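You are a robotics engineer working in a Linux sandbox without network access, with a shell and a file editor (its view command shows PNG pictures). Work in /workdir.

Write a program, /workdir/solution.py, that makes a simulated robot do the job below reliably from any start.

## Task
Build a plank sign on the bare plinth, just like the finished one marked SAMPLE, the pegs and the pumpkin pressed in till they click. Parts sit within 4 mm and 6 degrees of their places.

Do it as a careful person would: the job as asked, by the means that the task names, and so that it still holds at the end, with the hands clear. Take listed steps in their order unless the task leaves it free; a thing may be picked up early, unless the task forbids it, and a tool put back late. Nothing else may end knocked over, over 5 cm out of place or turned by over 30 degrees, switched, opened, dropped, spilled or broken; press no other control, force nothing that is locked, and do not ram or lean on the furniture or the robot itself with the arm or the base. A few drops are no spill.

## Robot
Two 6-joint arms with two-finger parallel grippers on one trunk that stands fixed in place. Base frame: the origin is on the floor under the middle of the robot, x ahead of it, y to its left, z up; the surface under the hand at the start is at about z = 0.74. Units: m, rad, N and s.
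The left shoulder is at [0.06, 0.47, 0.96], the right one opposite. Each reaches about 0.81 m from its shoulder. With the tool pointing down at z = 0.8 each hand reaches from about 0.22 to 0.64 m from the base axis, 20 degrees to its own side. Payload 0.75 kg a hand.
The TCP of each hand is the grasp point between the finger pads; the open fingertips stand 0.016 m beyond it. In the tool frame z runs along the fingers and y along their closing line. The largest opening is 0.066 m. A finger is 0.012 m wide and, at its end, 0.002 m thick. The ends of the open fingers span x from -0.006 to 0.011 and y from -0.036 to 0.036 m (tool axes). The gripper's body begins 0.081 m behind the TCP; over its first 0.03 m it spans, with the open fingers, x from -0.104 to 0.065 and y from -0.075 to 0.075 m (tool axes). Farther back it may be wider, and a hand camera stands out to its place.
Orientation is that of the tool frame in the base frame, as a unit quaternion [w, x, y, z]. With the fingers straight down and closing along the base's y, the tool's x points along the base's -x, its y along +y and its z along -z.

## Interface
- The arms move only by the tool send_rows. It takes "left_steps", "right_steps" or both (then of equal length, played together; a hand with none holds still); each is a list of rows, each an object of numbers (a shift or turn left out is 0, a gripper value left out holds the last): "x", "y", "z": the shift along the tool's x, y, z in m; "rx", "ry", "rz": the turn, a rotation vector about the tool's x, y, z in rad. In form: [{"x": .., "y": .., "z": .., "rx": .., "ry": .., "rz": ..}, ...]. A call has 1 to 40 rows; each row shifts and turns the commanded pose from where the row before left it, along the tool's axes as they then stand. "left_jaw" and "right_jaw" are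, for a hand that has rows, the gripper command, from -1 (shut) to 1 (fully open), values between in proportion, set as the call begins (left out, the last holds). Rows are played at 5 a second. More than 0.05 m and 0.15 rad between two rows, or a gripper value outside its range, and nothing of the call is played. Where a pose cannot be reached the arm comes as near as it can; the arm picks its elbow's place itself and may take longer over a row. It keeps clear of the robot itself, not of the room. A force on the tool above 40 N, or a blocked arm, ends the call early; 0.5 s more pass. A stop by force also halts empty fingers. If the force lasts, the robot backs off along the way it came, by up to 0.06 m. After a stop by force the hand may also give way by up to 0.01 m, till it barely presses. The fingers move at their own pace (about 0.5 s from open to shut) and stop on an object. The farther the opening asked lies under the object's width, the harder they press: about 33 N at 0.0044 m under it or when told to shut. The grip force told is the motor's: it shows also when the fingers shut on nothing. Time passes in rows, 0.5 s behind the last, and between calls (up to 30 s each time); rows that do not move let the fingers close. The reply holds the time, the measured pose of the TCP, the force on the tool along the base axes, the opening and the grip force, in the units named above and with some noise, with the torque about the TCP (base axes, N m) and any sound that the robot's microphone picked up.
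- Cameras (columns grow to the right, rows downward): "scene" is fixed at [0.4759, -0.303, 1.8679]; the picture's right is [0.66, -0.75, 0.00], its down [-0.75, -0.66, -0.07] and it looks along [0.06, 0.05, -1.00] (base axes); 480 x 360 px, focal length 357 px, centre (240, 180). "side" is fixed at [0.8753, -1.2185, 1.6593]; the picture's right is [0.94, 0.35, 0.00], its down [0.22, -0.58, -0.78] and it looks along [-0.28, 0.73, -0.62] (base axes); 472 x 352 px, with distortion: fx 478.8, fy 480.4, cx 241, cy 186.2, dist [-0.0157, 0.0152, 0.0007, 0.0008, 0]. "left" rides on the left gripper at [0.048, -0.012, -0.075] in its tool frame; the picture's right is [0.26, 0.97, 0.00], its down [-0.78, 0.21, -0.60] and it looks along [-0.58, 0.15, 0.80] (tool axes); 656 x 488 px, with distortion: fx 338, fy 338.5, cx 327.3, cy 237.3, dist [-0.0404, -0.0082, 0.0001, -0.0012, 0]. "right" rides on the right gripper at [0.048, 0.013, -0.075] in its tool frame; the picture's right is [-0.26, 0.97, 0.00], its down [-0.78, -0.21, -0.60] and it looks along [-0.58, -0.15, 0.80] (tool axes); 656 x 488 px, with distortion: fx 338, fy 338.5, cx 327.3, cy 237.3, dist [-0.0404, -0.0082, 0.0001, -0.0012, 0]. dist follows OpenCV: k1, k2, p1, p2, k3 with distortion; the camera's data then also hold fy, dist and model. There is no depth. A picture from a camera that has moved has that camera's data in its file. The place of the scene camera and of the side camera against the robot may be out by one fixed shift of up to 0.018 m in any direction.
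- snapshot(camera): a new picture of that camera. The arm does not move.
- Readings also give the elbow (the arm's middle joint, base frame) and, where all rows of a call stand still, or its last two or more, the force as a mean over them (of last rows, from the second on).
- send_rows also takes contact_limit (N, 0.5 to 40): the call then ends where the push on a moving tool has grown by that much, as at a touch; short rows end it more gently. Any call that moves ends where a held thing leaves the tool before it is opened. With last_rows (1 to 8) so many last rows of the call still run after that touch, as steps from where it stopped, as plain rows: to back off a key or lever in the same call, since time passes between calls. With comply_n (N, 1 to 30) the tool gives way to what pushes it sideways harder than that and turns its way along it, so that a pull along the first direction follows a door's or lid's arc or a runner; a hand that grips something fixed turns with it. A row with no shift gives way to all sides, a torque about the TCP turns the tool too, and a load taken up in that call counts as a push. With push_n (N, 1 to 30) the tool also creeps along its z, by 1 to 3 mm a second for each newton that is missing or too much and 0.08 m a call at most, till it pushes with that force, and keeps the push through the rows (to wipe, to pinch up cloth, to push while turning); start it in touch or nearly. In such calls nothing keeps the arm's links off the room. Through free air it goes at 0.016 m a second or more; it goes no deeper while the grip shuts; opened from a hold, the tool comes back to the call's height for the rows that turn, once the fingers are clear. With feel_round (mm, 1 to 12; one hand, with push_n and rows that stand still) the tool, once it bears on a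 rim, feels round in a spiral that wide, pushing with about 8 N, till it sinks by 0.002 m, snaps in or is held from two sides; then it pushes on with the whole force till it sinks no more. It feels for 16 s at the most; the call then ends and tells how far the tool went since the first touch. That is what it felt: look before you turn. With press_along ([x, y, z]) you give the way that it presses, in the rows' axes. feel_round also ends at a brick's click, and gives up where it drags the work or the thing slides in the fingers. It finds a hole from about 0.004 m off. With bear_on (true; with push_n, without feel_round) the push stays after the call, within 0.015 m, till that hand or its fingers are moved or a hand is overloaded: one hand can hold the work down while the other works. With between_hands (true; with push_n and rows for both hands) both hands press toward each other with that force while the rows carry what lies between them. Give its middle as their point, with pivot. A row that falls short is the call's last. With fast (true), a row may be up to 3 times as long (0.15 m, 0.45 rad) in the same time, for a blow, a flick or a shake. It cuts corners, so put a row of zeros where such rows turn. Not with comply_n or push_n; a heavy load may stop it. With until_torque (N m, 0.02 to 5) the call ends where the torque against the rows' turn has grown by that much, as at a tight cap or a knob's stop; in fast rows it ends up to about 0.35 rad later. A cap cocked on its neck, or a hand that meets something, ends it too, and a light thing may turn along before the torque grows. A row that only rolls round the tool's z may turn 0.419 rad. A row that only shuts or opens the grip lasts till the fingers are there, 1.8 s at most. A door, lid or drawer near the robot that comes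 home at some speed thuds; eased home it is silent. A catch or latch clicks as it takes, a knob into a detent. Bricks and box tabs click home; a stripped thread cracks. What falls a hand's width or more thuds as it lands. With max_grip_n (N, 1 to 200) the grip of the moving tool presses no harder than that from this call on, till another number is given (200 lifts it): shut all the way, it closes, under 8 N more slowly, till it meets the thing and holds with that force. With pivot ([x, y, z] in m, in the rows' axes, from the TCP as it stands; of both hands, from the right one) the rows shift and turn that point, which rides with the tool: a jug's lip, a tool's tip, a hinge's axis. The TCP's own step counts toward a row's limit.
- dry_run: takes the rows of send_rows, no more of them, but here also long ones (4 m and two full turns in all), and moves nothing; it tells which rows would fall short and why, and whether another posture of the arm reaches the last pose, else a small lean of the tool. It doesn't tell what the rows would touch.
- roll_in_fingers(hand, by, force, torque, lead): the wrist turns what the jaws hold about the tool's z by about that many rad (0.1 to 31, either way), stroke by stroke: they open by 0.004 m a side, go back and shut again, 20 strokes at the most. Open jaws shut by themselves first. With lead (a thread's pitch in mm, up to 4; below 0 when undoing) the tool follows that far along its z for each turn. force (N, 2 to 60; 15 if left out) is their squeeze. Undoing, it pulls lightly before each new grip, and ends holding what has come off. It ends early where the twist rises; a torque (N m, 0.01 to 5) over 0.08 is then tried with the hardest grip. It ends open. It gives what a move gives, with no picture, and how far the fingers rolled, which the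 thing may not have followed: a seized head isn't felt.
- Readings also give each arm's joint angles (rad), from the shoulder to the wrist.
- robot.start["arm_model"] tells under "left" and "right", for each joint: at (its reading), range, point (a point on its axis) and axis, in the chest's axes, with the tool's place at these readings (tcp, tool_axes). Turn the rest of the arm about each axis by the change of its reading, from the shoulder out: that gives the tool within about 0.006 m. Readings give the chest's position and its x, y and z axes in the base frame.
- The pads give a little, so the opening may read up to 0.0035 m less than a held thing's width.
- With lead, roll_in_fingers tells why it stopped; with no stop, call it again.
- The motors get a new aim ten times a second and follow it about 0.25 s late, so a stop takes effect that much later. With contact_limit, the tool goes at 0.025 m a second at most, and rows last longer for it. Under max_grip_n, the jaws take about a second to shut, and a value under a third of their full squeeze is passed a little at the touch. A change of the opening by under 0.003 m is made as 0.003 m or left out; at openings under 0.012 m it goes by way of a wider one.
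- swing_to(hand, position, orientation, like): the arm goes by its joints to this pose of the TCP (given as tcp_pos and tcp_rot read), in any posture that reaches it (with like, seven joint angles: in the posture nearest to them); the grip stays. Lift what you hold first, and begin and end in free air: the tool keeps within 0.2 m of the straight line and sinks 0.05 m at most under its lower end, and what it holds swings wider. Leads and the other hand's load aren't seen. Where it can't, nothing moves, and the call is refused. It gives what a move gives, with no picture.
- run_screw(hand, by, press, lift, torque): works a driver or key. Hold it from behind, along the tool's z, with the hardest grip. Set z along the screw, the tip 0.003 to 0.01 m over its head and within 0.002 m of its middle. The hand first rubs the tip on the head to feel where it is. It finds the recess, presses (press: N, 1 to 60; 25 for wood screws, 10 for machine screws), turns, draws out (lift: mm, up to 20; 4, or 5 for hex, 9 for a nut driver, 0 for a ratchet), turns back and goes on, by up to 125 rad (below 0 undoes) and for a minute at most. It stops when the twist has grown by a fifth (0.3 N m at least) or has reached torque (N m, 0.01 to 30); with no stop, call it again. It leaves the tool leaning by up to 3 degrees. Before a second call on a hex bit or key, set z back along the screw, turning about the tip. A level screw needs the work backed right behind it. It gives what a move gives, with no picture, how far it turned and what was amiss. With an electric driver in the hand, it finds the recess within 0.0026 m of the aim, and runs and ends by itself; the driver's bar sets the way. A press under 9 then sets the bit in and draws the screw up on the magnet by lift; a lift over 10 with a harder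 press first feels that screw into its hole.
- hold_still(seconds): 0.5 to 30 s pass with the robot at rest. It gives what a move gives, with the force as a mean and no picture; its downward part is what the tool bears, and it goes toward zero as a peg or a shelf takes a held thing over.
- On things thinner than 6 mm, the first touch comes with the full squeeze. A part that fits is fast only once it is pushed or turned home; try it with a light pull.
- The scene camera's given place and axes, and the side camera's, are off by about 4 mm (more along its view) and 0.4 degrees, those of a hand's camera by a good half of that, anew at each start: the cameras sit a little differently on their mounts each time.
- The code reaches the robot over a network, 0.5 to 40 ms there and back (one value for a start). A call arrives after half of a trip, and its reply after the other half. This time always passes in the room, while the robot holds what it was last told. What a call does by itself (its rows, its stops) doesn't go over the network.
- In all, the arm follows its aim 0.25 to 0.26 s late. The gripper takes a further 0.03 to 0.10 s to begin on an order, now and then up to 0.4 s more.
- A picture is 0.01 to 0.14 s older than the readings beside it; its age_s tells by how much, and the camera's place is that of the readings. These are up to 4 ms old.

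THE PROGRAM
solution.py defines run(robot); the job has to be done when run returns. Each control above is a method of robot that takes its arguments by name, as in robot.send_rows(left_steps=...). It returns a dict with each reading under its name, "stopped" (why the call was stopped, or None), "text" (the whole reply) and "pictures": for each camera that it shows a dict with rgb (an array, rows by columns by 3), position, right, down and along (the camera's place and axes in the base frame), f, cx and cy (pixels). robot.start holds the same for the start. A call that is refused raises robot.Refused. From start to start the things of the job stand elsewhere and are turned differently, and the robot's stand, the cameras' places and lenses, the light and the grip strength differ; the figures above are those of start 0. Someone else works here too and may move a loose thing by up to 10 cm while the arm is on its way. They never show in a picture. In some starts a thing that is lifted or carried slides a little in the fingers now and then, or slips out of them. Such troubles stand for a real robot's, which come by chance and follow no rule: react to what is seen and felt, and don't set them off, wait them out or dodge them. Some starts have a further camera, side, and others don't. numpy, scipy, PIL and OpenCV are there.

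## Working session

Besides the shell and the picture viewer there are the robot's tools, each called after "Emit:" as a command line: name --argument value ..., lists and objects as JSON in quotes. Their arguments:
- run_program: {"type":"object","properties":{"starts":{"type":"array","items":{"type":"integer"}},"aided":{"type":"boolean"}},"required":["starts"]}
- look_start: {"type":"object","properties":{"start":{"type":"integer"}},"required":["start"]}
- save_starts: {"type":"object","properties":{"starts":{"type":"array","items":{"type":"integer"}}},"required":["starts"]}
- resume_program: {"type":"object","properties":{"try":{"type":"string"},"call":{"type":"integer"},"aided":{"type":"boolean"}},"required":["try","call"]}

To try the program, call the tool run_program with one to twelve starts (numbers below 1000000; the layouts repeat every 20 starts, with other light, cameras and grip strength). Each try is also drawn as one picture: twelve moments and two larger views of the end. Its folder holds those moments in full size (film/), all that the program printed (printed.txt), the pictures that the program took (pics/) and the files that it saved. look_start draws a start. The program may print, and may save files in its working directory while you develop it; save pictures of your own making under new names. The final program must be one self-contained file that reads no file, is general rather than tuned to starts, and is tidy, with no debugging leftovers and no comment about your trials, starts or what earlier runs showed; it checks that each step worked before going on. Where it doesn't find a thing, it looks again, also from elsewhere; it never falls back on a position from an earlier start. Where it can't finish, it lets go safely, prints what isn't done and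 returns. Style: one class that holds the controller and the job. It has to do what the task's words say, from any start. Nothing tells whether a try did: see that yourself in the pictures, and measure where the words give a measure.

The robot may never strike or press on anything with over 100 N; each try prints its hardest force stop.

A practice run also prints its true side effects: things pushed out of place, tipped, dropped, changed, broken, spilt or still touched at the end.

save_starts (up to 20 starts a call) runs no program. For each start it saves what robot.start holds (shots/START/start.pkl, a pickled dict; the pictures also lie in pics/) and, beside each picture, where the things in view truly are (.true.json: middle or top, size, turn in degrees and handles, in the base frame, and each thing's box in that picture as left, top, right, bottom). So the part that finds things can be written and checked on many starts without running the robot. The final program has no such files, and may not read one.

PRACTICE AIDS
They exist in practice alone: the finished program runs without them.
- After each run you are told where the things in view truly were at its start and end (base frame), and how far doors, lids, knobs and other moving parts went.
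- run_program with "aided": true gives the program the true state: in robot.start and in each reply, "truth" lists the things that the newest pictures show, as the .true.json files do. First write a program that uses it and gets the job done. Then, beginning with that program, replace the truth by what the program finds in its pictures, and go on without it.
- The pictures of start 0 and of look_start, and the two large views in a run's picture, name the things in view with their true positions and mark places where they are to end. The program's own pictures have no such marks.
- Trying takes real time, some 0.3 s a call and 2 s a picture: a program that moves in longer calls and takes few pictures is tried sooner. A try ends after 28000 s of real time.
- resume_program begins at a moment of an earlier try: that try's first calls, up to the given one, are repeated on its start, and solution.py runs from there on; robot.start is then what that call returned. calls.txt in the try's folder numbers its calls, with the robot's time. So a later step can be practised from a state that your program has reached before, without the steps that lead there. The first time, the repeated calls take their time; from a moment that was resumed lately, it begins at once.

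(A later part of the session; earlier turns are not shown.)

View /workdir/dev/a.png

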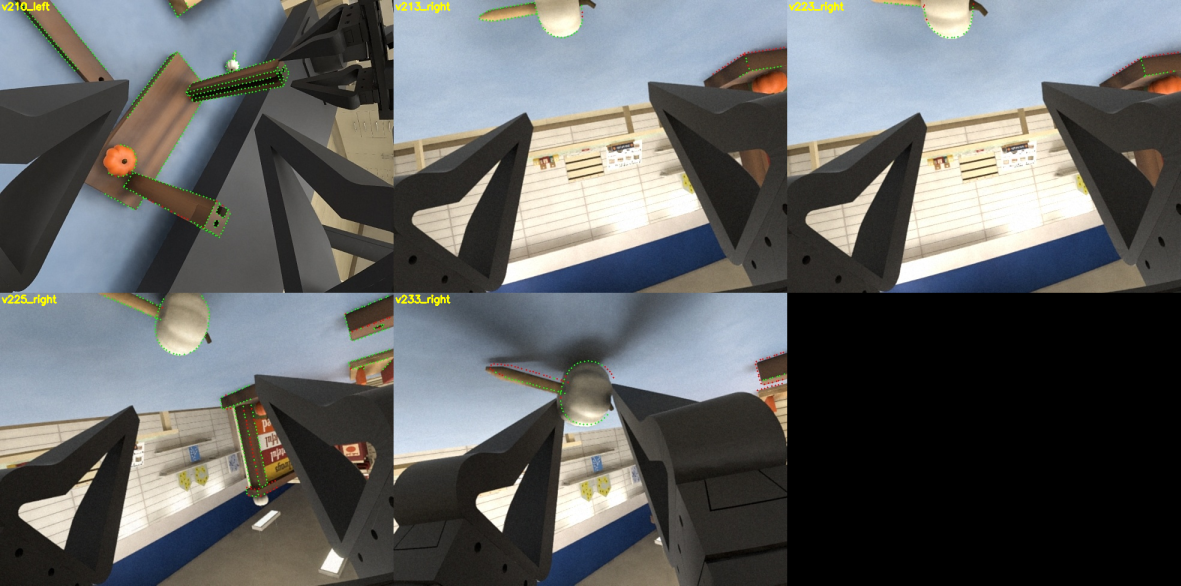

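```bash
cd /workdir && wc -l src/*.py && cat dev/build.sh && cat dev/x2.py && cat dev/x7.py && ls
```

```text
   191 src/a_geometry.py
   283 src/b_shapes.py
   155 src/c_pictures.py
   148 src/d_state.py
   371 src/e_seeing.py
   260 src/f_moving.py
   223 src/g_survey.py
   235 src/h_planning.py
   380 src/i_handling.py
   153 src/j_job.py
     4 src/z_run.py
  2403 total
#!/bin/bash
# build.sh [experiment.py] -> solution.py (debug build); without argument the final build
cd /workdir
if [ -n "$1" ]; then cat src/[a-y]_*.py dev/dbg.py "$1" > solution.py; else cat src/[a-z]_*.py > solution.py; fi
python -c "import ast;ast.parse(open('/workdir/solution.py').read())" && wc -l solution.py

FILM = False
def run(robot):
    guarded(robot, lambda b: b.run())

FILM = True
def body(b):
    for post in b.order_posts(): b.persist(b.mount, post)
    peg = max(b.pegs, key=lambda p: b.where(p)[0, 3])
    def step(peg):
        b.need(peg)
        if peg.parent is None: b.park(peg, [b.where(b.plinth)], BLOCKED)
        else: b.lay_down(peg)
    b.save('peg')
    b.persist(step, peg)
def run(robot):
    guarded(robot, body, '/workdir/runs/050_start136/ck_158_peg.pkl')
dev
pics
runs
shots
solution.py
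src
src_ctx10_start
src_ctx8_start
src_ctx9_start
start0
```

```bash
cd /workdir && cat src/j_job.py src/z_run.py
```

```text
    # ------------------------------------------------------------ the job

    def attempt(self, step, *things):
        """Tries a step; whether it worked."""
        try:
            step(*things)
        except (Trouble, ValueError, self.robot.Refused) as trouble:
            self.trouble = trouble
            return False
        return True

    def persist(self, step, *things):
        """Tries a step till it works, recovering in between."""
        for _ in range(5):
            if self.attempt(step, *things):
                return
            trouble = self.trouble
            for hand in HANDS:
                self.attempt(self.recover, hand)
            if isinstance(trouble, Blocked):
                break
        raise trouble

    def recover(self, hand):
        """Makes sure of an arm's aim, draws its load out of the work and lays down what has slipped."""
        arm = self.arms[hand]
        if not arm.anchored:
            self.anchor(hand)
        if arm.held and arm.width < 0.003:
            self.attempt(self.lose, arm.held)
        if arm.held:
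            slipped, below = not self.grips(hand, arm.hold), arm.free_at - self.tool(hand)[2, 3]
            arm.hold = Record(**{**vars(arm.hold), "width": arm.width + 0.002})
            if below > 0:
                self.steer(hand, [shift(0, 0, below + 0.005) @ self.tool(hand)], 0.003)
            if slipped:
                self.lay_down(arm.held)
        elif self.reading[hand + "_gripper_force"] > 10:
            self.jaws(hand, min(OPENING, arm.width + SPARE))

    def draw_near(self):
        """Clears a way and pulls the plinth to where both hands can work on it."""
        self.empty_hands()
        for _ in range(5):
            self.need(self.plinth, self.post_rack, self.plank_rack, self.rail)
            self.attempt(self.need, self.pumpkin, *self.pegs)
            way = self.plinth_way()
            if len(way) == 1:
                return
            states = np.array([(*T[:2, 3], yaw_of(T)) for T in way])
            for thing in sorted(self.loose(), key=lambda thing: not thing.form.pieces):
                if self.clearance(self.placed([thing]), PLINTH, np.eye(4), states).min() < 0.015:
                    self.park(thing, way)
            self.drag(way)

    def empty_hands(self, but=None):
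        for arm in self.arms.values():
            if arm.held and arm.held is not but:
                self.lay_down(arm.held)

    def fetch(self, thing):
        """Takes up a part so that it can go into the sign, by way of a better place if need be."""
        for moves in range(3):
            self.need(self.plinth, thing.parent, thing)
            if thing.form is PLAIN_POST:
                self.find_groove(thing)
            plan = self.plan(thing, self.task(thing))
            if plan and (plan.cost < 4 + 2 * moves or thing.form is POST or moves == 2):
                return self.pick(plan)
            try:
                self.park(thing, [self.where(self.plinth)], min(BLOCKED, plan.cost + 1) if plan else BLOCKED)
            except Blocked:
                if plan is None and thing.form.pieces and thing.tries < 2:
                    self.lose(thing)
                if plan is None:
                    raise
                return self.pick(self.plan(thing, self.task(thing)) or plan)
        raise Blocked(f"no hand can set the {thing.name} in")

    def mount(self, thing):
        """Fetches a part, sets it into the sign and checks it."""
        thing.tries += 1
        self.empty_hands(but=None if thing.tries % 3 == 0 else thing)
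        if thing.parent not in HANDS:
            self.need(self.plinth, thing.parent, thing)
            if thing.parent is self.plinth and self.finish(thing):
                return
            self.fetch(thing)
        self.need(self.plinth)
        hand, goal = thing.parent, self.hover(thing, self.task(thing))
        if goal is None:
            self.empty_hands()
            raise Trouble(f"the {thing.name} can't be set in the way it is held")
        if thing.form.pieces:
            return self.seat_knob(thing, goal)
        {"post": self.seat_post, "plank": self.seat_plank, "rail": self.seat_rail}[thing.name](thing, goal)
        self.study(self.snap(OTHER[hand]))
        if not thing.fits and not self.confirm(thing, OTHER[hand]):
            self.lose(thing)
        if not self.in_place(thing):
            raise Trouble(f"the {thing.name} is not in its place")
        thing.seated = True

    def finish(self, thing):
        """Whether a part that already stands in the sign is home, or can be pressed home."""
        thing.seated = self.thumb(thing) if thing.form.pieces else self.in_place(thing)
        if thing.form is PEG and not thing.seated:
            self.confirm(thing)
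            if self.miss(thing, self.task(thing).goals[0])[2] < 0.013:
                raise Trouble("the peg sticks in its post")
        return thing.seated

    def in_place(self, thing):
        """Whether a part is measured to sit well within what the task allows."""
        T, middle = self.where(thing), move(inv(self.where(thing)), self.middle(thing))
        return any(np.linalg.norm(move(T, middle) - move(goal, middle)) < 0.0035 and
                   np.linalg.norm(untwist(inv(goal) @ T)[3:]) < 0.09 for goal in self.task(thing).goals)

    def order_posts(self):
        """Gives each post the socket that suits it; the posts, the one that goes farther first."""
        def cost(posts):
            self.posts = posts
            plans = [self.plan(post, self.task(post)) for post in posts]
            return sum(plan.cost if plan else HOPELESS for plan in plans)

        self.posts = min(self.posts[:], self.posts[::-1], key=cost)
        shoulder = self.arms[self.nearer_hand(self.middle(self.post_rack))].shoulder
        return sorted(self.posts, key=lambda post: -np.linalg.norm((self.task(post).goals[0] - shoulder)[:3, 3]))

    def build(self):
        self.survey()
        self.attempt(self.persist, self.draw_rack)
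        self.attempt(self.persist, self.draw_near)
        self.attempt(self.persist, self.draw_rack)
        self.need(self.plinth)
        pumpkin = [self.pumpkin]
        for thing in pumpkin + self.order_posts() + pumpkin + self.planks + [self.rail] + self.pegs + pumpkin:
            if not thing.seated and not self.attempt(self.persist, self.mount, thing):
                if not thing.form.pieces:
                    raise self.trouble

    def run(self):
        """Does the job, leaves the hands clear and tells what isn't done."""
        self.attempt(self.build)
        trouble = self.trouble
        self.attempt(self.persist, self.empty_hands)
        for hand, arm in self.arms.items():
            if arm.held:
                self.attempt(self.set_down, arm.held)
            self.attempt(self.persist, self.rest, hand)
        undone = [part.name for part in self.parts() if not part.seated]
        print(f"Not set in: {', '.join(undone)} ({trouble})." if undone else "The sign is built.")


def run(robot):
    SignBuilder(robot).run()
```

```bash
cd /workdir && cat dev/dbg.py && cat src/i_handling.py
```

```text
# ================================================================ development only
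import time as _time, pickle as _pickle, io as _io, traceback as _tb, os as _os
np.set_printoptions(precision=3, suppress=True, linewidth=200)
_FORMS = {k: v for k, v in list(globals().items()) if isinstance(v, Record) and hasattr(v, 'cloud')}
_LOG = []


def L(*a):
    _LOG.append(' '.join(('%.3f' % x) if isinstance(x, (float, np.floating)) else str(x) for x in a))


class _P(_pickle.Pickler):
    def persistent_id(self, o):
        if isinstance(o, Record):
            return next((k for k, v in _FORMS.items() if v is o), None)


class _U(_pickle.Unpickler):
    def persistent_load(self, k):
        return _FORMS[k]


class Spy:
    def __init__(s, robot):
        s.r, s.start, s.Refused, s.n, s.truth, s.t = robot, robot.start, robot.Refused, 0, {}, 0

    def __getattr__(s, name):
        def call(**k):
            s.n += 1
            r = getattr(s.r, name)(**k)
            s.t = r.get('time_s', s.t)
            if r.get('truth'): s.truth = r['truth']
            if r.get('stopped'): L('   STOP', s.n, r['stopped'])
            if r.get('heard'): L('   HEARD', s.n, r['heard'])
            return r
        return call


def mm(v): return np.round(np.asarray(v) * 1e3, 1)
def err(A, B):
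    d = untwist(inv(A) @ B); return '%s mm %s deg' % (mm(d[:3]), np.round(np.degrees(d[3:]), 1))


class Debug(SignBuilder):
    def __init__(self, robot, state=None):
        if state is None:
            super().__init__(Spy(robot))
        else:
            self.robot = Spy(robot); d = _U(open(state, 'rb')).load(); self.robot.n = d.pop('_n'); vars(self).update(d)
            self.take_in(robot.start)
            for a in self.arms.values():
                for k, v in dict(bias=np.zeros(6), give=np.zeros(6), gain=.9).items(): vars(a).setdefault(k, v)

    def save(self, name):
        d = {k: v for k, v in vars(self).items() if k not in ('robot', 'last')}; d['trouble'] = None; d['_n'] = self.robot.n
        d['reading'] = {k: v for k, v in d['reading'].items() if k != 'pictures'}
        with open('ck_%03d_%s.pkl' % (self.robot.n, name), 'wb') as f: _P(f).dump(d)

    def draw(self, view, things=None):
        im = np.uint8(view.rgb)[..., ::-1].copy(); m = self.outline(view, things or self.present(), spacing=6)
        if m is not None:
            o, p = find_edges(view.rgb, m.pixels, m.normals, 3); ok = ((p > 0) & (abs(o) < (.9 + 1.2 * m.slop)[:, None])).any(1)
            for u, k in zip(m.pixels, ok): cv2.circle(im, tuple((u + .5).astype(int)), 1, (0, 255, 0) if k else (0, 0, 255), -1)
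        cv2.imwrite('v%03d_%s.jpg' % (self.robot.n, view.camera), im)

    def study(self, view):
        C = self.eye(view)[0]
        if view.camera != 'scene' and KEEP: self.save('pre'); _pickle.dump((view.camera, view.lens), open('pic_%03d.pkl' % self.robot.n, 'wb'))
        super().study(view)
        d = untwist(inv(C) @ self.eye(view)[0])
        L('  see', self.robot.n, view.camera, 'd %.1fmm %.1fdeg' % (np.linalg.norm(d[:3]) * 1e3, np.degrees(np.linalg.norm(d[3:]))),
          'ok:', sum(t.fits is True for t in self.present()), 'bad:', [t.name for t in self.present() if t.fits is False])
        self.draw(view)
        return view


    def attempt(self, step, *things):
        r = super().attempt(step, *things)
        if not r and self.trouble is not getattr(self, 'last', 0):
            self.last = self.trouble; TROUBLES.append('%d:%s' % (self.robot.n, str(self.trouble)[:70]))
            L('!!', self.robot.n, self.trouble, '@', '>'.join(f.name for f in _tb.extract_tb(self.trouble.__traceback__) if f.name not in ('f', 'attempt')))
        return r

    def state(self, hand):
        a = self.arms[hand]
        return 'F', np.round(self.reading[hand + '_force']).astype(int), 'lead', np.round(mm(a.sent - a.q - friction(a.q)[0] - a.bias)).astype(int), 'w %.1f' % (a.width * 1e3)

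    def guide(self, thing, poses, step=0.004, force=0, point=(0, 0, 0), **k):
        if SOFT and thing.form.pieces and force in (8, 12, 15): return
        r = super().guide(thing, poses, step, force, point, **k)
        R = self.where(self.plinth)[:3, :3]
        L('  guide', self.robot.n, 'f', force, 'miss', mm(self.miss(thing, poses[-1], point) @ R),
          'rot', np.round(np.degrees(untwist(self.where(thing) @ inv(poses[-1]))[3:] @ R), 1), *self.state(thing.parent))
        if FILM and force < 5 and thing.name in ("plank", "rail"): self.draw(self.snap(OTHER[thing.parent]))
        return r

    def settle(self, hand, T, *a, **k):
        n = self.robot.n; r = super().settle(hand, T, *a, **k)
        L('  settle', self.robot.n, 'tries', self.robot.n - n, 'left %.1f' % (r * 1e3))
        return r

    def steer(self, hand, poses, step=0.012, tremble=4, push=None):
        super().steer(hand, poses, step, tremble, push)
        if push and not self.arms[hand].held:
            L('  push', self.robot.n, 'f', -push[0][2], 'miss', mm(move(self.tool(hand), push[1]) - move(poses[-1], push[1])), 'z %.1f' % (1e3 * move(self.tool(hand), push[1])[2]))
            if FILM: self.draw(self.snap(hand))

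    def jaws(self, hand, width):
        super().jaws(hand, width)
        if width == 0: L('  shut', self.robot.n, 'w %.1f' % (self.arms[hand].width * 1e3), 'grip', self.reading[hand + '_gripper_force'])

    def watch(self, thing, partners, points, goal, within):
        before = thing.value
        try: super().watch(thing, partners, points, goal, within)
        finally: L('  watch', self.robot.n, 'in hand', err(before, thing.value), 'scatter', [float(mm(self.scatter(self.drift(thing, p, x)[:2]))) for p, x in zip(partners, points)])

    def take_hold(self, plan):
        h = plan.hold
        L('  hold', plan.hand, 'cost %.1f' % getattr(plan, 'cost', 0), 'at', mm(move(h.T, h.pinch)), 'z', np.round(h.T[:3, 2], 2), 'y', np.round(h.T[:3, 1], 2), 'skew %.0f' % np.degrees(np.arcsin(abs((self.where(plan.thing) @ plan.way)[2, 1]))))
        super().take_hold(plan)
        if FILM: self.draw(self.snap(plan.hand))

    def mount(self, thing):
        L('> mount', thing.name, '@%d t=%.0f' % (self.robot.n, self.robot.t)); self.save('mount_' + thing.name)
        super().mount(thing)
        self.true_sign([thing])

    def true_sign(self, things=None):
        T = self.robot.truth; T = T.get('things', []) if isinstance(T, dict) else T
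        P = [t for t in T if 'bare' in t['name']]
        for thing in things or []:
            L('  est', thing.name, thing.fits, err(self.nearest_goal(thing), self.where(thing)))
        if P:
            P = flat(*P[0]['centre'][:2], np.radians(P[0]['yaw']))
            for t in T:
                c = move(inv(P), t['centre'])
                if abs(c[0]) < .14 and abs(c[1]) < .06 and 'bare' not in t['name'] and (things is None or min(np.linalg.norm(self.middle(x) - t['centre']) for x in things) < .025):
                    L('  true', t['name'], np.round(mm(c)), round(np.degrees(wrap(np.radians(t['yaw']) - yaw_of(P)))), t['tilt'])

    def nearest_goal(self, thing):
        W = self.where(thing)
        return min(self.task(thing).goals, key=lambda G: np.linalg.norm((G - W) * (.05, .05, .05, 1)))


KEEP = FILM = SOFT = False
TROUBLES = []


def traced(name, show=None):
    def f(self, *a, **k):
        t0, n0 = _time.process_time(), self.robot.n
        names = [getattr(x, 'name', x) for x in a if isinstance(x, str) or hasattr(x, 'name')]
        L('>', name, *names, '@%d t=%.0f' % (n0, self.robot.t))
        if name in CHECKPOINTS: self.save(name)
        try:
            r = getattr(SignBuilder, name)(self, *a, **k)
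        except Exception as e:
            L('!', name, repr(e)); raise
        if show: L('<', name, show(self, r, *a), 'cpu %.1f' % (_time.process_time() - t0))
        return r
    if hasattr(SignBuilder, name): setattr(Debug, name, f)


CHECKPOINTS = ('drag', 'draw_near')
for _n in ('survey', 'search', 'sort_planks', 'find_groove', 'draw_near', 'draw_rack', 'drag', 'park', 'pick', 'recover', 'release', 'thumb'):
    traced(_n)
traced('find', lambda s, r, v, t, *a: (r, s.where(t)[:3, 3], round(np.degrees(yaw_of(s.where(t))))))
traced('orient'); traced('at_home', lambda s, r, t: r)
traced('fit_part', lambda s, r, v, t, *a: (r, s.where(t)[:3, 3], s.where(t)[:3, 2]))


def guarded(robot, body, state=None):
    t0 = _time.time(); b = Debug(robot, state)
    try:
        body(b)
    except Exception:
        L(' > '.join(f.name for f in _tb.extract_tb(__import__('sys').exc_info()[2])[2:]), _tb.format_exc().split('\n')[-4:]); print(_tb.format_exc().split('\n')[-2][:200])
    b.save('end'); print(TROUBLES[:12])
    print('calls', b.robot.n, 'sim %.0f real %.0f cpu %.0f' % (b.robot.t, _time.time() - t0, _time.process_time()))
    open('log.txt', 'w').write('\n'.join(_LOG) + '\n')

    # ------------------------------------------------------------ taking and leaving

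    def close_in(self, plan):
        """Looks at a thing from just before the grasp, then brings the open fingers round it."""
        thing, hand, hold = plan.thing, plan.hand, plan.hold
        expected = self.where(thing) @ plan.way
        self.make_way(hand, self.solve(hand, [expected] + [T @ hold.T for T in plan.poses]))
        self.look_from(hand, self.solve(hand, expected @ hold.back), hold.gape)
        if not thing.fits and not self.confirm(thing, hand):
            self.lose(thing)
        T = self.where(thing) @ plan.way
        if np.linalg.norm(untwist(inv(expected) @ T) * (1, 1, 1, 0.05, 0.05, 0.05)) > 0.012:
            raise Trouble(f"the {thing.name} has shifted")
        self.jaws(hand, hold.gape)
        self.travel(hand, self.solve(hand, T @ hold.back))
        self.settle(hand, between(T, T @ hold.back, 0.45), hold.pinch, 0.003, tries=3)
        self.settle(hand, T, hold.pinch, 0.002, tries=3, weights=1)
        return T

    def take_hold(self, plan):
        """Closes in on a thing and shuts the fingers on it."""
        thing, hand, hold = plan.thing, plan.hand, plan.hold
        T = self.close_in(plan)
        if thing.form is PLANK:
            self.tip_plank(thing, hand, hold)
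        elif thing.form is PLINTH:
            self.steer(hand, [T], tremble=8, push=(-3 * Z, hold.pinch))
        self.jaws(hand, 0)
        if not self.grips(hand, hold):
            self.let_go(hand, hold)
            thing.misses += 1
            if thing.misses % 2 == 0:
                thing.home = None
                self.lose(thing)
            self.doubt(thing, TUMBLE if thing.form.pieces else NUDGE / 3, shift(self.where(thing)[:3, 3]))
            raise Trouble(f"the grasp missed the {thing.name}")

    def tip_plank(self, plank, hand, hold):
        """Moves the open fingers to where a standing plank will lean when they shut, so that they don't jerk it."""
        T, pinch = self.where(plank), move(hold.T, hold.pinch)
        _, across, up = (inv(T) @ self.tool(hand))[:3, 1]
        lean = turn(np.arctan(up / across) * X, 0.003 * Z)
        step = move(T @ lean, pinch) - move(T, pinch)
        if np.linalg.norm(step) > 0.002:
            self.steer(hand, [shift(step) @ self.tool(hand)], 0.003, tremble=8)
            plank.value = plank.value @ lean

    def grips(self, hand, hold):
        return abs(self.arms[hand].width - hold.width + 0.002) < 0.003 + 0.13 * hold.width

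    def grab(self, plan):
        """Takes hold of a thing, which from then on rides with the hand."""
        thing, hand, hold, arm = plan.thing, plan.hand, plan.hold, self.arms[plan.hand]
        if thing.form.pieces:
            self.rename(thing, plan.way @ inv(hold.T))
            plan.way = hold.T
        self.take_hold(plan)
        inside = inv(self.tool(hand)) @ self.where(thing)
        pinch = move(inside @ hold.T, hold.pinch)
        inside = shift(0, -pinch[1], 0) @ turn(swing((inside @ hold.T)[:3, 1], Y), pinch) @ inside
        self.put(thing, self.tool(hand) @ inside, SLIP + thing.form.roll, hand, self.tool(hand) @ shift(pinch))
        arm.held, arm.hold, thing.seated = thing, hold, False

    def pick(self, plan):
        lift = self.lift_of(plan.thing)
        self.grab(plan)
        self.steer(plan.hand, [shift(0, 0, lift) @ self.tool(plan.hand)], 0.008)

    def let_go(self, hand, hold):
        """Opens the fingers and backs off."""
        self.jaws(hand, hold.gape)
        self.steer(hand, [self.tool(hand) @ hold.back], 0.01)

    def release(self, thing, T, spread, parent=None):
        """Lets go of a thing, which is expected to come to rest at T."""
        hand, arm = thing.parent, self.arms[thing.parent]
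        self.put(thing, T, spread, parent)
        arm.held = None
        self.let_go(hand, arm.hold)

    def posture_for(self, thing, T):
        return self.solve(thing.parent, T @ inv(thing.value))

    def guide(self, thing, poses, step=0.004, force=0, point=(0, 0, 0), tremble=8):
        """Moves a held thing through poses, perhaps pushing down with one of its points."""
        push = (-force * Z, move(thing.value, point)) if force else None
        self.steer(thing.parent, [T @ inv(thing.value) for T in poses], step, tremble, push)

    def align(self, thing, T, point=(0, 0, 0), **how):
        return self.settle(thing.parent, T @ inv(thing.value), move(thing.value, point), **how)

    def miss(self, thing, T, point=(0, 0, 0)):
        """How far a point of a thing is from where it would be at pose T."""
        return move(self.where(thing), point) - move(T, point)

    def held_goal(self, thing, task):
        """The easiest goal at which the hand has room with a thing as it sits in the fingers, or None."""
        hold = Record(**{**vars(self.arms[thing.parent].hold), "T": inv(thing.value)})
        planes = self.obstacles(but=[thing])
        short = Record(**{**vars(task), "sink": task.sink + 0.005 * bool(thing.form.pieces)})
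        goals = (self.choose_goal(thing.parent, thing, hold, each, planes, spare=spare)[1]
                 for each, spare in ((task, 0), (task, -0.003), (short, -0.003)))
        return next((goal for goal in goals if goal is not None), None)

    def hover(self, thing, task):
        """Carries a held thing to over the easiest goal, and down to it; that goal, or None."""
        hand, goal = thing.parent, self.held_goal(thing, task)
        if goal is not None:
            planes, T = self.obstacles(but=[thing]), shift(0, 0, task.rise) @ goal
            highs = [self.posture_for(thing, shift(0, 0, more) @ T) for more in (0.035, 0.02, 0.01, 0)]
            self.travel(hand, next((q for q in highs if strain(q) < 4 and self.room(hand, q, planes) > 0), highs[-1]))
            self.guide(thing, [T], 0.01, tremble=4)
            self.arms[hand].free_at = self.tool(hand)[2, 3] - 0.005
        return goal

    def lowest(self, thing, goal, height):
        """The pose nearest to a goal to which the hand has room to lower a part from a height."""
        hand = thing.parent
        planes, width = self.obstacles(but=[thing], arm=OTHER[hand]), self.arms[hand].hold.gape
        for lower in np.r_[np.arange(height, 0.002, -0.003), 0]:
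            if self.room(hand, self.posture_for(thing, shift(0, 0, lower) @ goal), planes, width) < 0:
                break
            height = lower
        return shift(0, 0, height) @ goal

    def park(self, thing, way, limit=None):
        """Moves a part off the plinth's way, or to where it can go on from at less than a cost."""
        task, holds = self.parking(thing, way), None
        if thing.form.pieces:
            self.rename(thing, turn(np.arctan2(*self.where(thing)[2, 1::-1]) * Z))
            holds = rough_grasps(thing.form, self.where(thing))
        task.extra[task.extra > (limit or HOPELESS)] = np.inf
        for _ in range(8):
            plan = self.plan(thing, task, holds)
            if plan is None:
                break
            if limit is None or self.plan(thing, self.task(thing), start=plan.poses[0]):
                self.pick(plan)
                return self.lay_down(thing, task)
            task.extra[np.abs(task.goals - plan.poses[0])[:, :3].max((1, 2)) < 0.05] = np.inf
            task.extra[np.linalg.norm((task.goals - plan.poses[0])[:, :3, 3], axis=1) < 0.07] += 0.5
        raise Blocked(f"the {thing.name} can't be moved to a better place")

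    def lay_down(self, thing, task=None):
        """Lays a held part on the table, as a task has it or else in any way that the grasp allows."""
        def tasks():
            if task:
                yield task
            for rest in thing.form.rests[:1] + [grounded(thing.form, pose(self.where(thing)[:3, :3]))]:
                yield self.parking(thing, [self.where(self.plinth)], rest, sink=0.015)

        goal = next((goal for goal in (self.hover(thing, each) for each in tasks()) if goal is not None), None)
        if goal is None:
            raise Trouble(f"there is no place to lay the {thing.name} down")
        low = self.lowest(thing, goal, 0.015)
        self.align(thing, shift(0, 0, 0.008) @ low, within=0.003, tries=2)
        self.guide(thing, [low], force=1, tremble=0)
        self.release(thing, goal, TUMBLE if thing.form.pieces else NUDGE / 3)

    def set_down(self, thing):
        """Lowers a held part straight down as far as there is room, and lets go."""
        hand, T = thing.parent, self.where(thing)
        planes, load = self.obstacles(but=[thing], arm=OTHER[hand]), (thing.form, thing.value)
        for _ in range(80):
            if self.room(hand, self.posture_for(thing, shift(0, 0, -0.005) @ T), planes, load=load) > 0:
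                T = shift(0, 0, -0.005) @ T
        self.attempt(self.guide, thing, [T], 0.01)
        self.release(thing, T, TUMBLE)

    def drag(self, way):
        """Pulls the plinth by a socket's wall along as much of its way as one grasp allows."""
        plan = self.plan_drag(way)
        if plan is None:
            raise Trouble("no hand can pull the plinth")
        hand = plan.hand
        self.plinth.tries += 1
        self.take_hold(plan)
        inside = inv(self.tool(hand)) @ self.where(self.plinth)
        self.steer(hand, [T @ inv(inside) for T in plan.poses], 0.01, push=(-2 * Z, plan.hold.pinch))
        self.plinth.tries = 0
        T = self.tool(hand) @ inside
        self.put(self.plinth, flat(*T[:2, 3], yaw_of(T)), (0.006, 0.006, 0.0002, 0.001, 0.001, 0.06))
        self.let_go(hand, plan.hold)
        if not self.confirm(self.plinth, hand):
            self.lose(self.plinth)

    def draw_rack(self):
        """Pulls the plank rack a little closer, once, if a plank in it is hard to reach."""
        self.need(self.plank_rack)
        plan = not self.rack_drawn and self.plan_rack()
        if plan:
            step = shift((plan.poses[0] - self.where(plan.thing))[:3, 3])
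            self.take_hold(plan)
            self.rack_drawn = True
            self.steer(plan.hand, [step @ self.tool(plan.hand)], 0.004, push=(-4 * Z, plan.hold.pinch))
            self.put(self.plank_rack, step @ self.where(self.plank_rack), (0.006, 0.006, 0.0002, 0.001, 0.001, 0.05))
            self.let_go(plan.hand, plan.hold)
            if not self.confirm(self.plank_rack, plan.hand):
                self.lose(self.plank_rack)

    # ------------------------------------------------------------ setting parts in

    def watch(self, thing, partners, points, goal, within):
        """Measures points of a held part against the things they go into, with the other hand's camera."""
        hand, view, seen = thing.parent, None, [False] * (1 + len(partners))
        self.doubt(thing, SLIP, self.tool(hand))
        start = self.where(thing)
        avoid = [self.posture_for(thing, T) for T in (start, between(start, goal, 0.5), goal)]

        def drift():
            return np.vstack([self.drift(thing, partner, point)[:2] for partner, point in zip(partners, points)])

        for _ in range(3):
            view = self.look(OTHER[hand], [thing] + partners, move(start, np.mean(points, 0)), (0.17, 0.23, 0.3, 0.4),
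                             avoid=avoid, unlike=view, drift=drift()) or view
            seen = [before or view and other.fits for before, other in zip(seen, [thing] + partners)]
            if all(seen) and self.scatter(drift()) < within:
                break
        for other, fitted in zip(partners, seen[1:]):
            if not fitted and not self.confirm(other, OTHER[hand]) and other.fits is False:
                self.lose(other)
        if not seen[0]:
            raise Trouble(f"the {thing.name} can't be made out in the hand")

    def glance(self, thing, base):
        """Measures a held part anew, with the other hand's camera as it stands."""
        self.doubt(thing, (SLIP + thing.form.roll) / 5, self.tool(thing.parent))
        for other in [base] + [self.rail] * 2 * (thing.form is PEG):
            self.doubt(other, NUDGE / 20, self.where(other))
        self.study(self.snap(OTHER[thing.parent]))

    def line_up(self, thing, T, within):
        """Brings a long part to a pose, again if it is seen to have slid in the fingers."""
        for _ in range(3):
            self.align(thing, T, within=within, lever=0.08)
            before = self.where(thing)
            self.glance(thing, self.plinth)
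            if thing.fits is False:
                break
            if np.linalg.norm(untwist(inv(before) @ self.where(thing)) * (1, 1, 1, 0.02, 0.1, 0.1)) < 0.0015:
                return
        raise Trouble(f"the {thing.name} doesn't keep still in the hand")

    def tap(self, thing, top, point, tight):
        """Comes down with a point of a held part on where its hole should be, and follows it as it sinks."""
        def sunk():
            return -self.miss(thing, top, point)[2]

        if thing.form.pieces:
            self.guide(thing, [shift(0, 0, 0.005) @ top, shift(0, 0, -0.006) @ top], 0.002, tremble=0)
            for force in (3, 6, 9):
                if sunk() > 0.0075 or force > 3 and sunk() < 0.001 and not tight:
                    break
                self.guide(thing, [shift(0, 0, -sunk() - 0.003) @ top], 0.002, force, point)
        else:
            self.guide(thing, [shift(0, 0, 0.005) @ top, top], 0.002, tremble=0)
            self.guide(thing, [top], 0.002, 3.5, point, tremble=0)
            if 0.0015 < sunk() < 0.004:
                self.guide(thing, [shift(0, 0, -0.002) @ self.where(thing)], 0.002, 3.5, point, tremble=4)

    def tap_in(self, thing, base, goal, point, depth, enough):
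        """Taps a point of a part on its hole till it sinks deep enough, each time nearer to where the hole is seen.

        If that doesn't find the hole, the taps spread round it. Returns the goal where it went in.
        """
        aim, place = np.zeros(3), inv(self.where(base)) @ goal
        self.align(thing, shift(0, 0, depth + 0.008) @ goal, point, within=0.0015, tries=2)
        for count in range(14):
            self.tap(thing, shift(aim + depth * Z) @ goal, point, tight=base.form is POST)
            self.glance(thing, base)
            goal = self.where(base) @ place
            miss = self.miss(thing, goal, point)
            if miss[2] < depth - enough:
                return shift(miss * (0.7, 0.7, 0)) @ goal
            spread = 0.0009 * np.sqrt(max(0, count - 1)) * np.array([np.cos(2.4 * count), np.sin(2.4 * count), 0])
            aim = np.clip(aim - 0.4 * (miss - spread) * (1, 1, 0), -0.005, 0.005)
        raise Trouble(f"the {thing.name} doesn't find its hole")

    def seat_post(self, post, goal):
        place = inv(self.where(self.plinth)) @ goal
        self.watch(post, [self.plinth], [-TENON * Z], goal, 0.0006)
        goal = self.tap_in(post, self.plinth, self.where(self.plinth) @ place, -TENON * Z, TENON, 0.004)
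        self.guide(post, [goal], 0.004, 2, -TENON * Z, tremble=4)
        self.guide(post, [goal], tremble=0)
        self.release(post, self.where(self.plinth) @ place, (0.0004, 0.0004, 0.002, 0.01, 0.01, 0.02), self.plinth)

    def bridge(self, goal, x):
        """A goal moved to lie centred between two points, one at x in each post's top."""
        ends = [move(self.where(post), (x, 0, POST_TOP)) for post in self.posts]
        along = (ends[1] - ends[0]) * (1, 1, 0)
        aside = (np.mean(ends, 0) - goal[:3, 3]) * (1, 1, 0)
        return shift(aside) @ turn(swing(goal[:3, 0], along * np.sign(along @ goal[:3, 0])), goal[:3, 3]) @ goal

    def seat_plank(self, plank, goal):
        """Dips one end into its groove, then the other, and lowers the plank as far as the hand can go."""
        place = inv(self.where(self.plinth)) @ goal
        depth = PLINTH_TOP + POST_TOP - place[2, 3]
        self.watch(plank, self.posts, [-PLANK_HALF * X, PLANK_HALF * X], shift(0, 0, max(0, depth - 0.12)) @ goal, 0.0012)
        goal = self.bridge(self.where(self.plinth) @ place, 0)

        def dipped(end, inset, height):
            return goal @ shift(-end * inset, 0, depth + height) @ turn(0.07 * end * Y, end * PLANK_HALF * X)

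        end = min((-1, 1), key=lambda end: strain(self.posture_for(plank, dipped(end, 0, 0.004))))
        self.line_up(plank, dipped(end, 0.0035, 0.006), 0.0015)
        self.guide(plank, [dipped(end, 0.0035, -0.008), dipped(end, -0.002, -0.008),
                           goal @ shift(0.002 * end, 0, depth - 0.012), goal @ shift(0, 0, depth - 0.025)], 0.003)
        if self.miss(plank, goal)[2] > depth - 0.018:
            raise Trouble("the plank missed its grooves")
        self.guide(plank, [self.lowest(plank, goal, depth - 0.025)], 0.008)
        plank.form = PLANK
        self.release(plank, goal, (0.001, 0.0005, 0.001, 0.01, 0.005, 0.004), self.plinth)

    def seat_rail(self, rail, goal):
        place = inv(self.where(self.plinth)) @ goal
        self.watch(rail, self.posts, [move(inv(goal), self.middle(post)) * X for post in self.posts], goal, 0.0009)
        goal = self.bridge(self.where(self.plinth) @ place, POST_HOLE)
        self.line_up(rail, shift(0, 0, 0.006) @ goal, 0.001)
        self.guide(rail, [goal], 0.002, tremble=0)
        self.guide(rail, [goal], 0.002, 1, tremble=0)
        self.release(rail, goal, (0.0015, 0.0015, 0.0005, 0.005, 0.003, 0.015), self.plinth)

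    def seat_knob(self, thing, goal):
        """Leads a peg's or the pumpkin's tip into each hole on its way, and presses it home.

        Once it stands in the first hole it is let go there in any case: wedged in a post, a peg would draw that out.
        """
        shaft, tip = thing.form.depth, thing.form.tip * Z
        holes = [(self.plinth, (*PUMPKIN_AT, PLINTH_TOP), shaft, 0.007)]
        if thing.form is PEG:
            post = min(self.posts, key=lambda post: np.linalg.norm(self.middle(post) - goal[:3, 3]))
            end = np.sign(move(inv(self.where(self.rail)), goal[:3, 3])[0])
            holes = [(self.rail, (end * PEG_X, 0, 0), shaft, 0.007),
                     (post, (POST_HOLE, 0, POST_TOP), shaft - 2 * RAIL_HALF, 0.002)]
        self.watch(thing, [hole[0] for hole in holes], [tip] * len(holes), goal, 0.0007)
        if self.held_goal(thing, Record(**{**vars(self.task(thing)), "goals": goal[None]})) is None:
            raise Trouble(f"the fingers have no room with the {thing.name} as it is held")

        def enter(base, hole, depth, enough):
            nonlocal goal
            goal = shift((move(self.where(base), hole) - goal[:3, 3]) * (1, 1, 0)) @ goal
            goal = self.tap_in(thing, base, goal, tip, depth, enough)

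        self.sounds.clear()
        enter(*holes[0])
        if all(self.attempt(enter, *hole) for hole in holes[1:]):
            for force in (4, 8, 12, 15):
                height = self.miss(thing, goal)[2]
                if not self.clicked() and height > -0.0005:
                    self.guide(thing, [shift(0, 0, max(0, height - 0.004)) @ goal], 0.003, force)
        height = self.miss(thing, goal)[2]
        self.guide(thing, [shift(0, 0, height) @ goal], 0.003, 3, tremble=0)
        self.release(thing, goal if self.clicked() else shift(0, 0, max(height, 0.002)) @ goal, PLAY / 2, self.plinth)
        thing.seated = self.clicked()
        if not thing.seated:
            raise Trouble(f"the {thing.name} doesn't click")

    def clicked(self):
        return [sound for sound in self.sounds if sound in ("snap", "pop")][-1:] == ["snap"]

    def thumb(self, thing):
        """Presses with the fingertips on a peg or the pumpkin that stands in its hole; whether it clicked."""
        goals = self.where(thing) @ [turn(roll * Z) for roll in degrees(180, 15)]
        plan = self.plan(thing, Record(goals=goals, rise=0, sink=-0.003, extra=0.0), thumbs(thing.form))
        if plan is None:
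            return False
        hand, tip, T = plan.hand, plan.hold.pinch, self.close_in(plan)
        seat = self.task(thing).goals[0, 2, 3]
        self.sounds.clear()
        for force in (3, 6, 9, 12, 15, 18, 21, 24):
            self.steer(hand, [T], 0.003, 8, (-force * Z, tip))
            T = shift(0, 0, (move(self.tool(hand), tip) - move(T, tip))[2]) @ T
            if self.clicked() or move(T, tip)[2] < seat + thing.form.half_height - 0.004:
                break
        self.steer(hand, [T], 0.003, 0, (-2 * Z, tip))
        self.steer(hand, [T @ plan.hold.back], 0.01)
        height = seat if self.clicked() else max(seat, move(T, tip)[2] - thing.form.half_height - 0.002)
        self.put(thing, shift(0, 0, height - self.where(thing)[2, 3]) @ self.where(thing), PLAY / 2, self.plinth)
        return self.clicked()
```

```bash
cd /workdir && dev/build.sh dev/x2.py
```

```text
2585 solution.py
```

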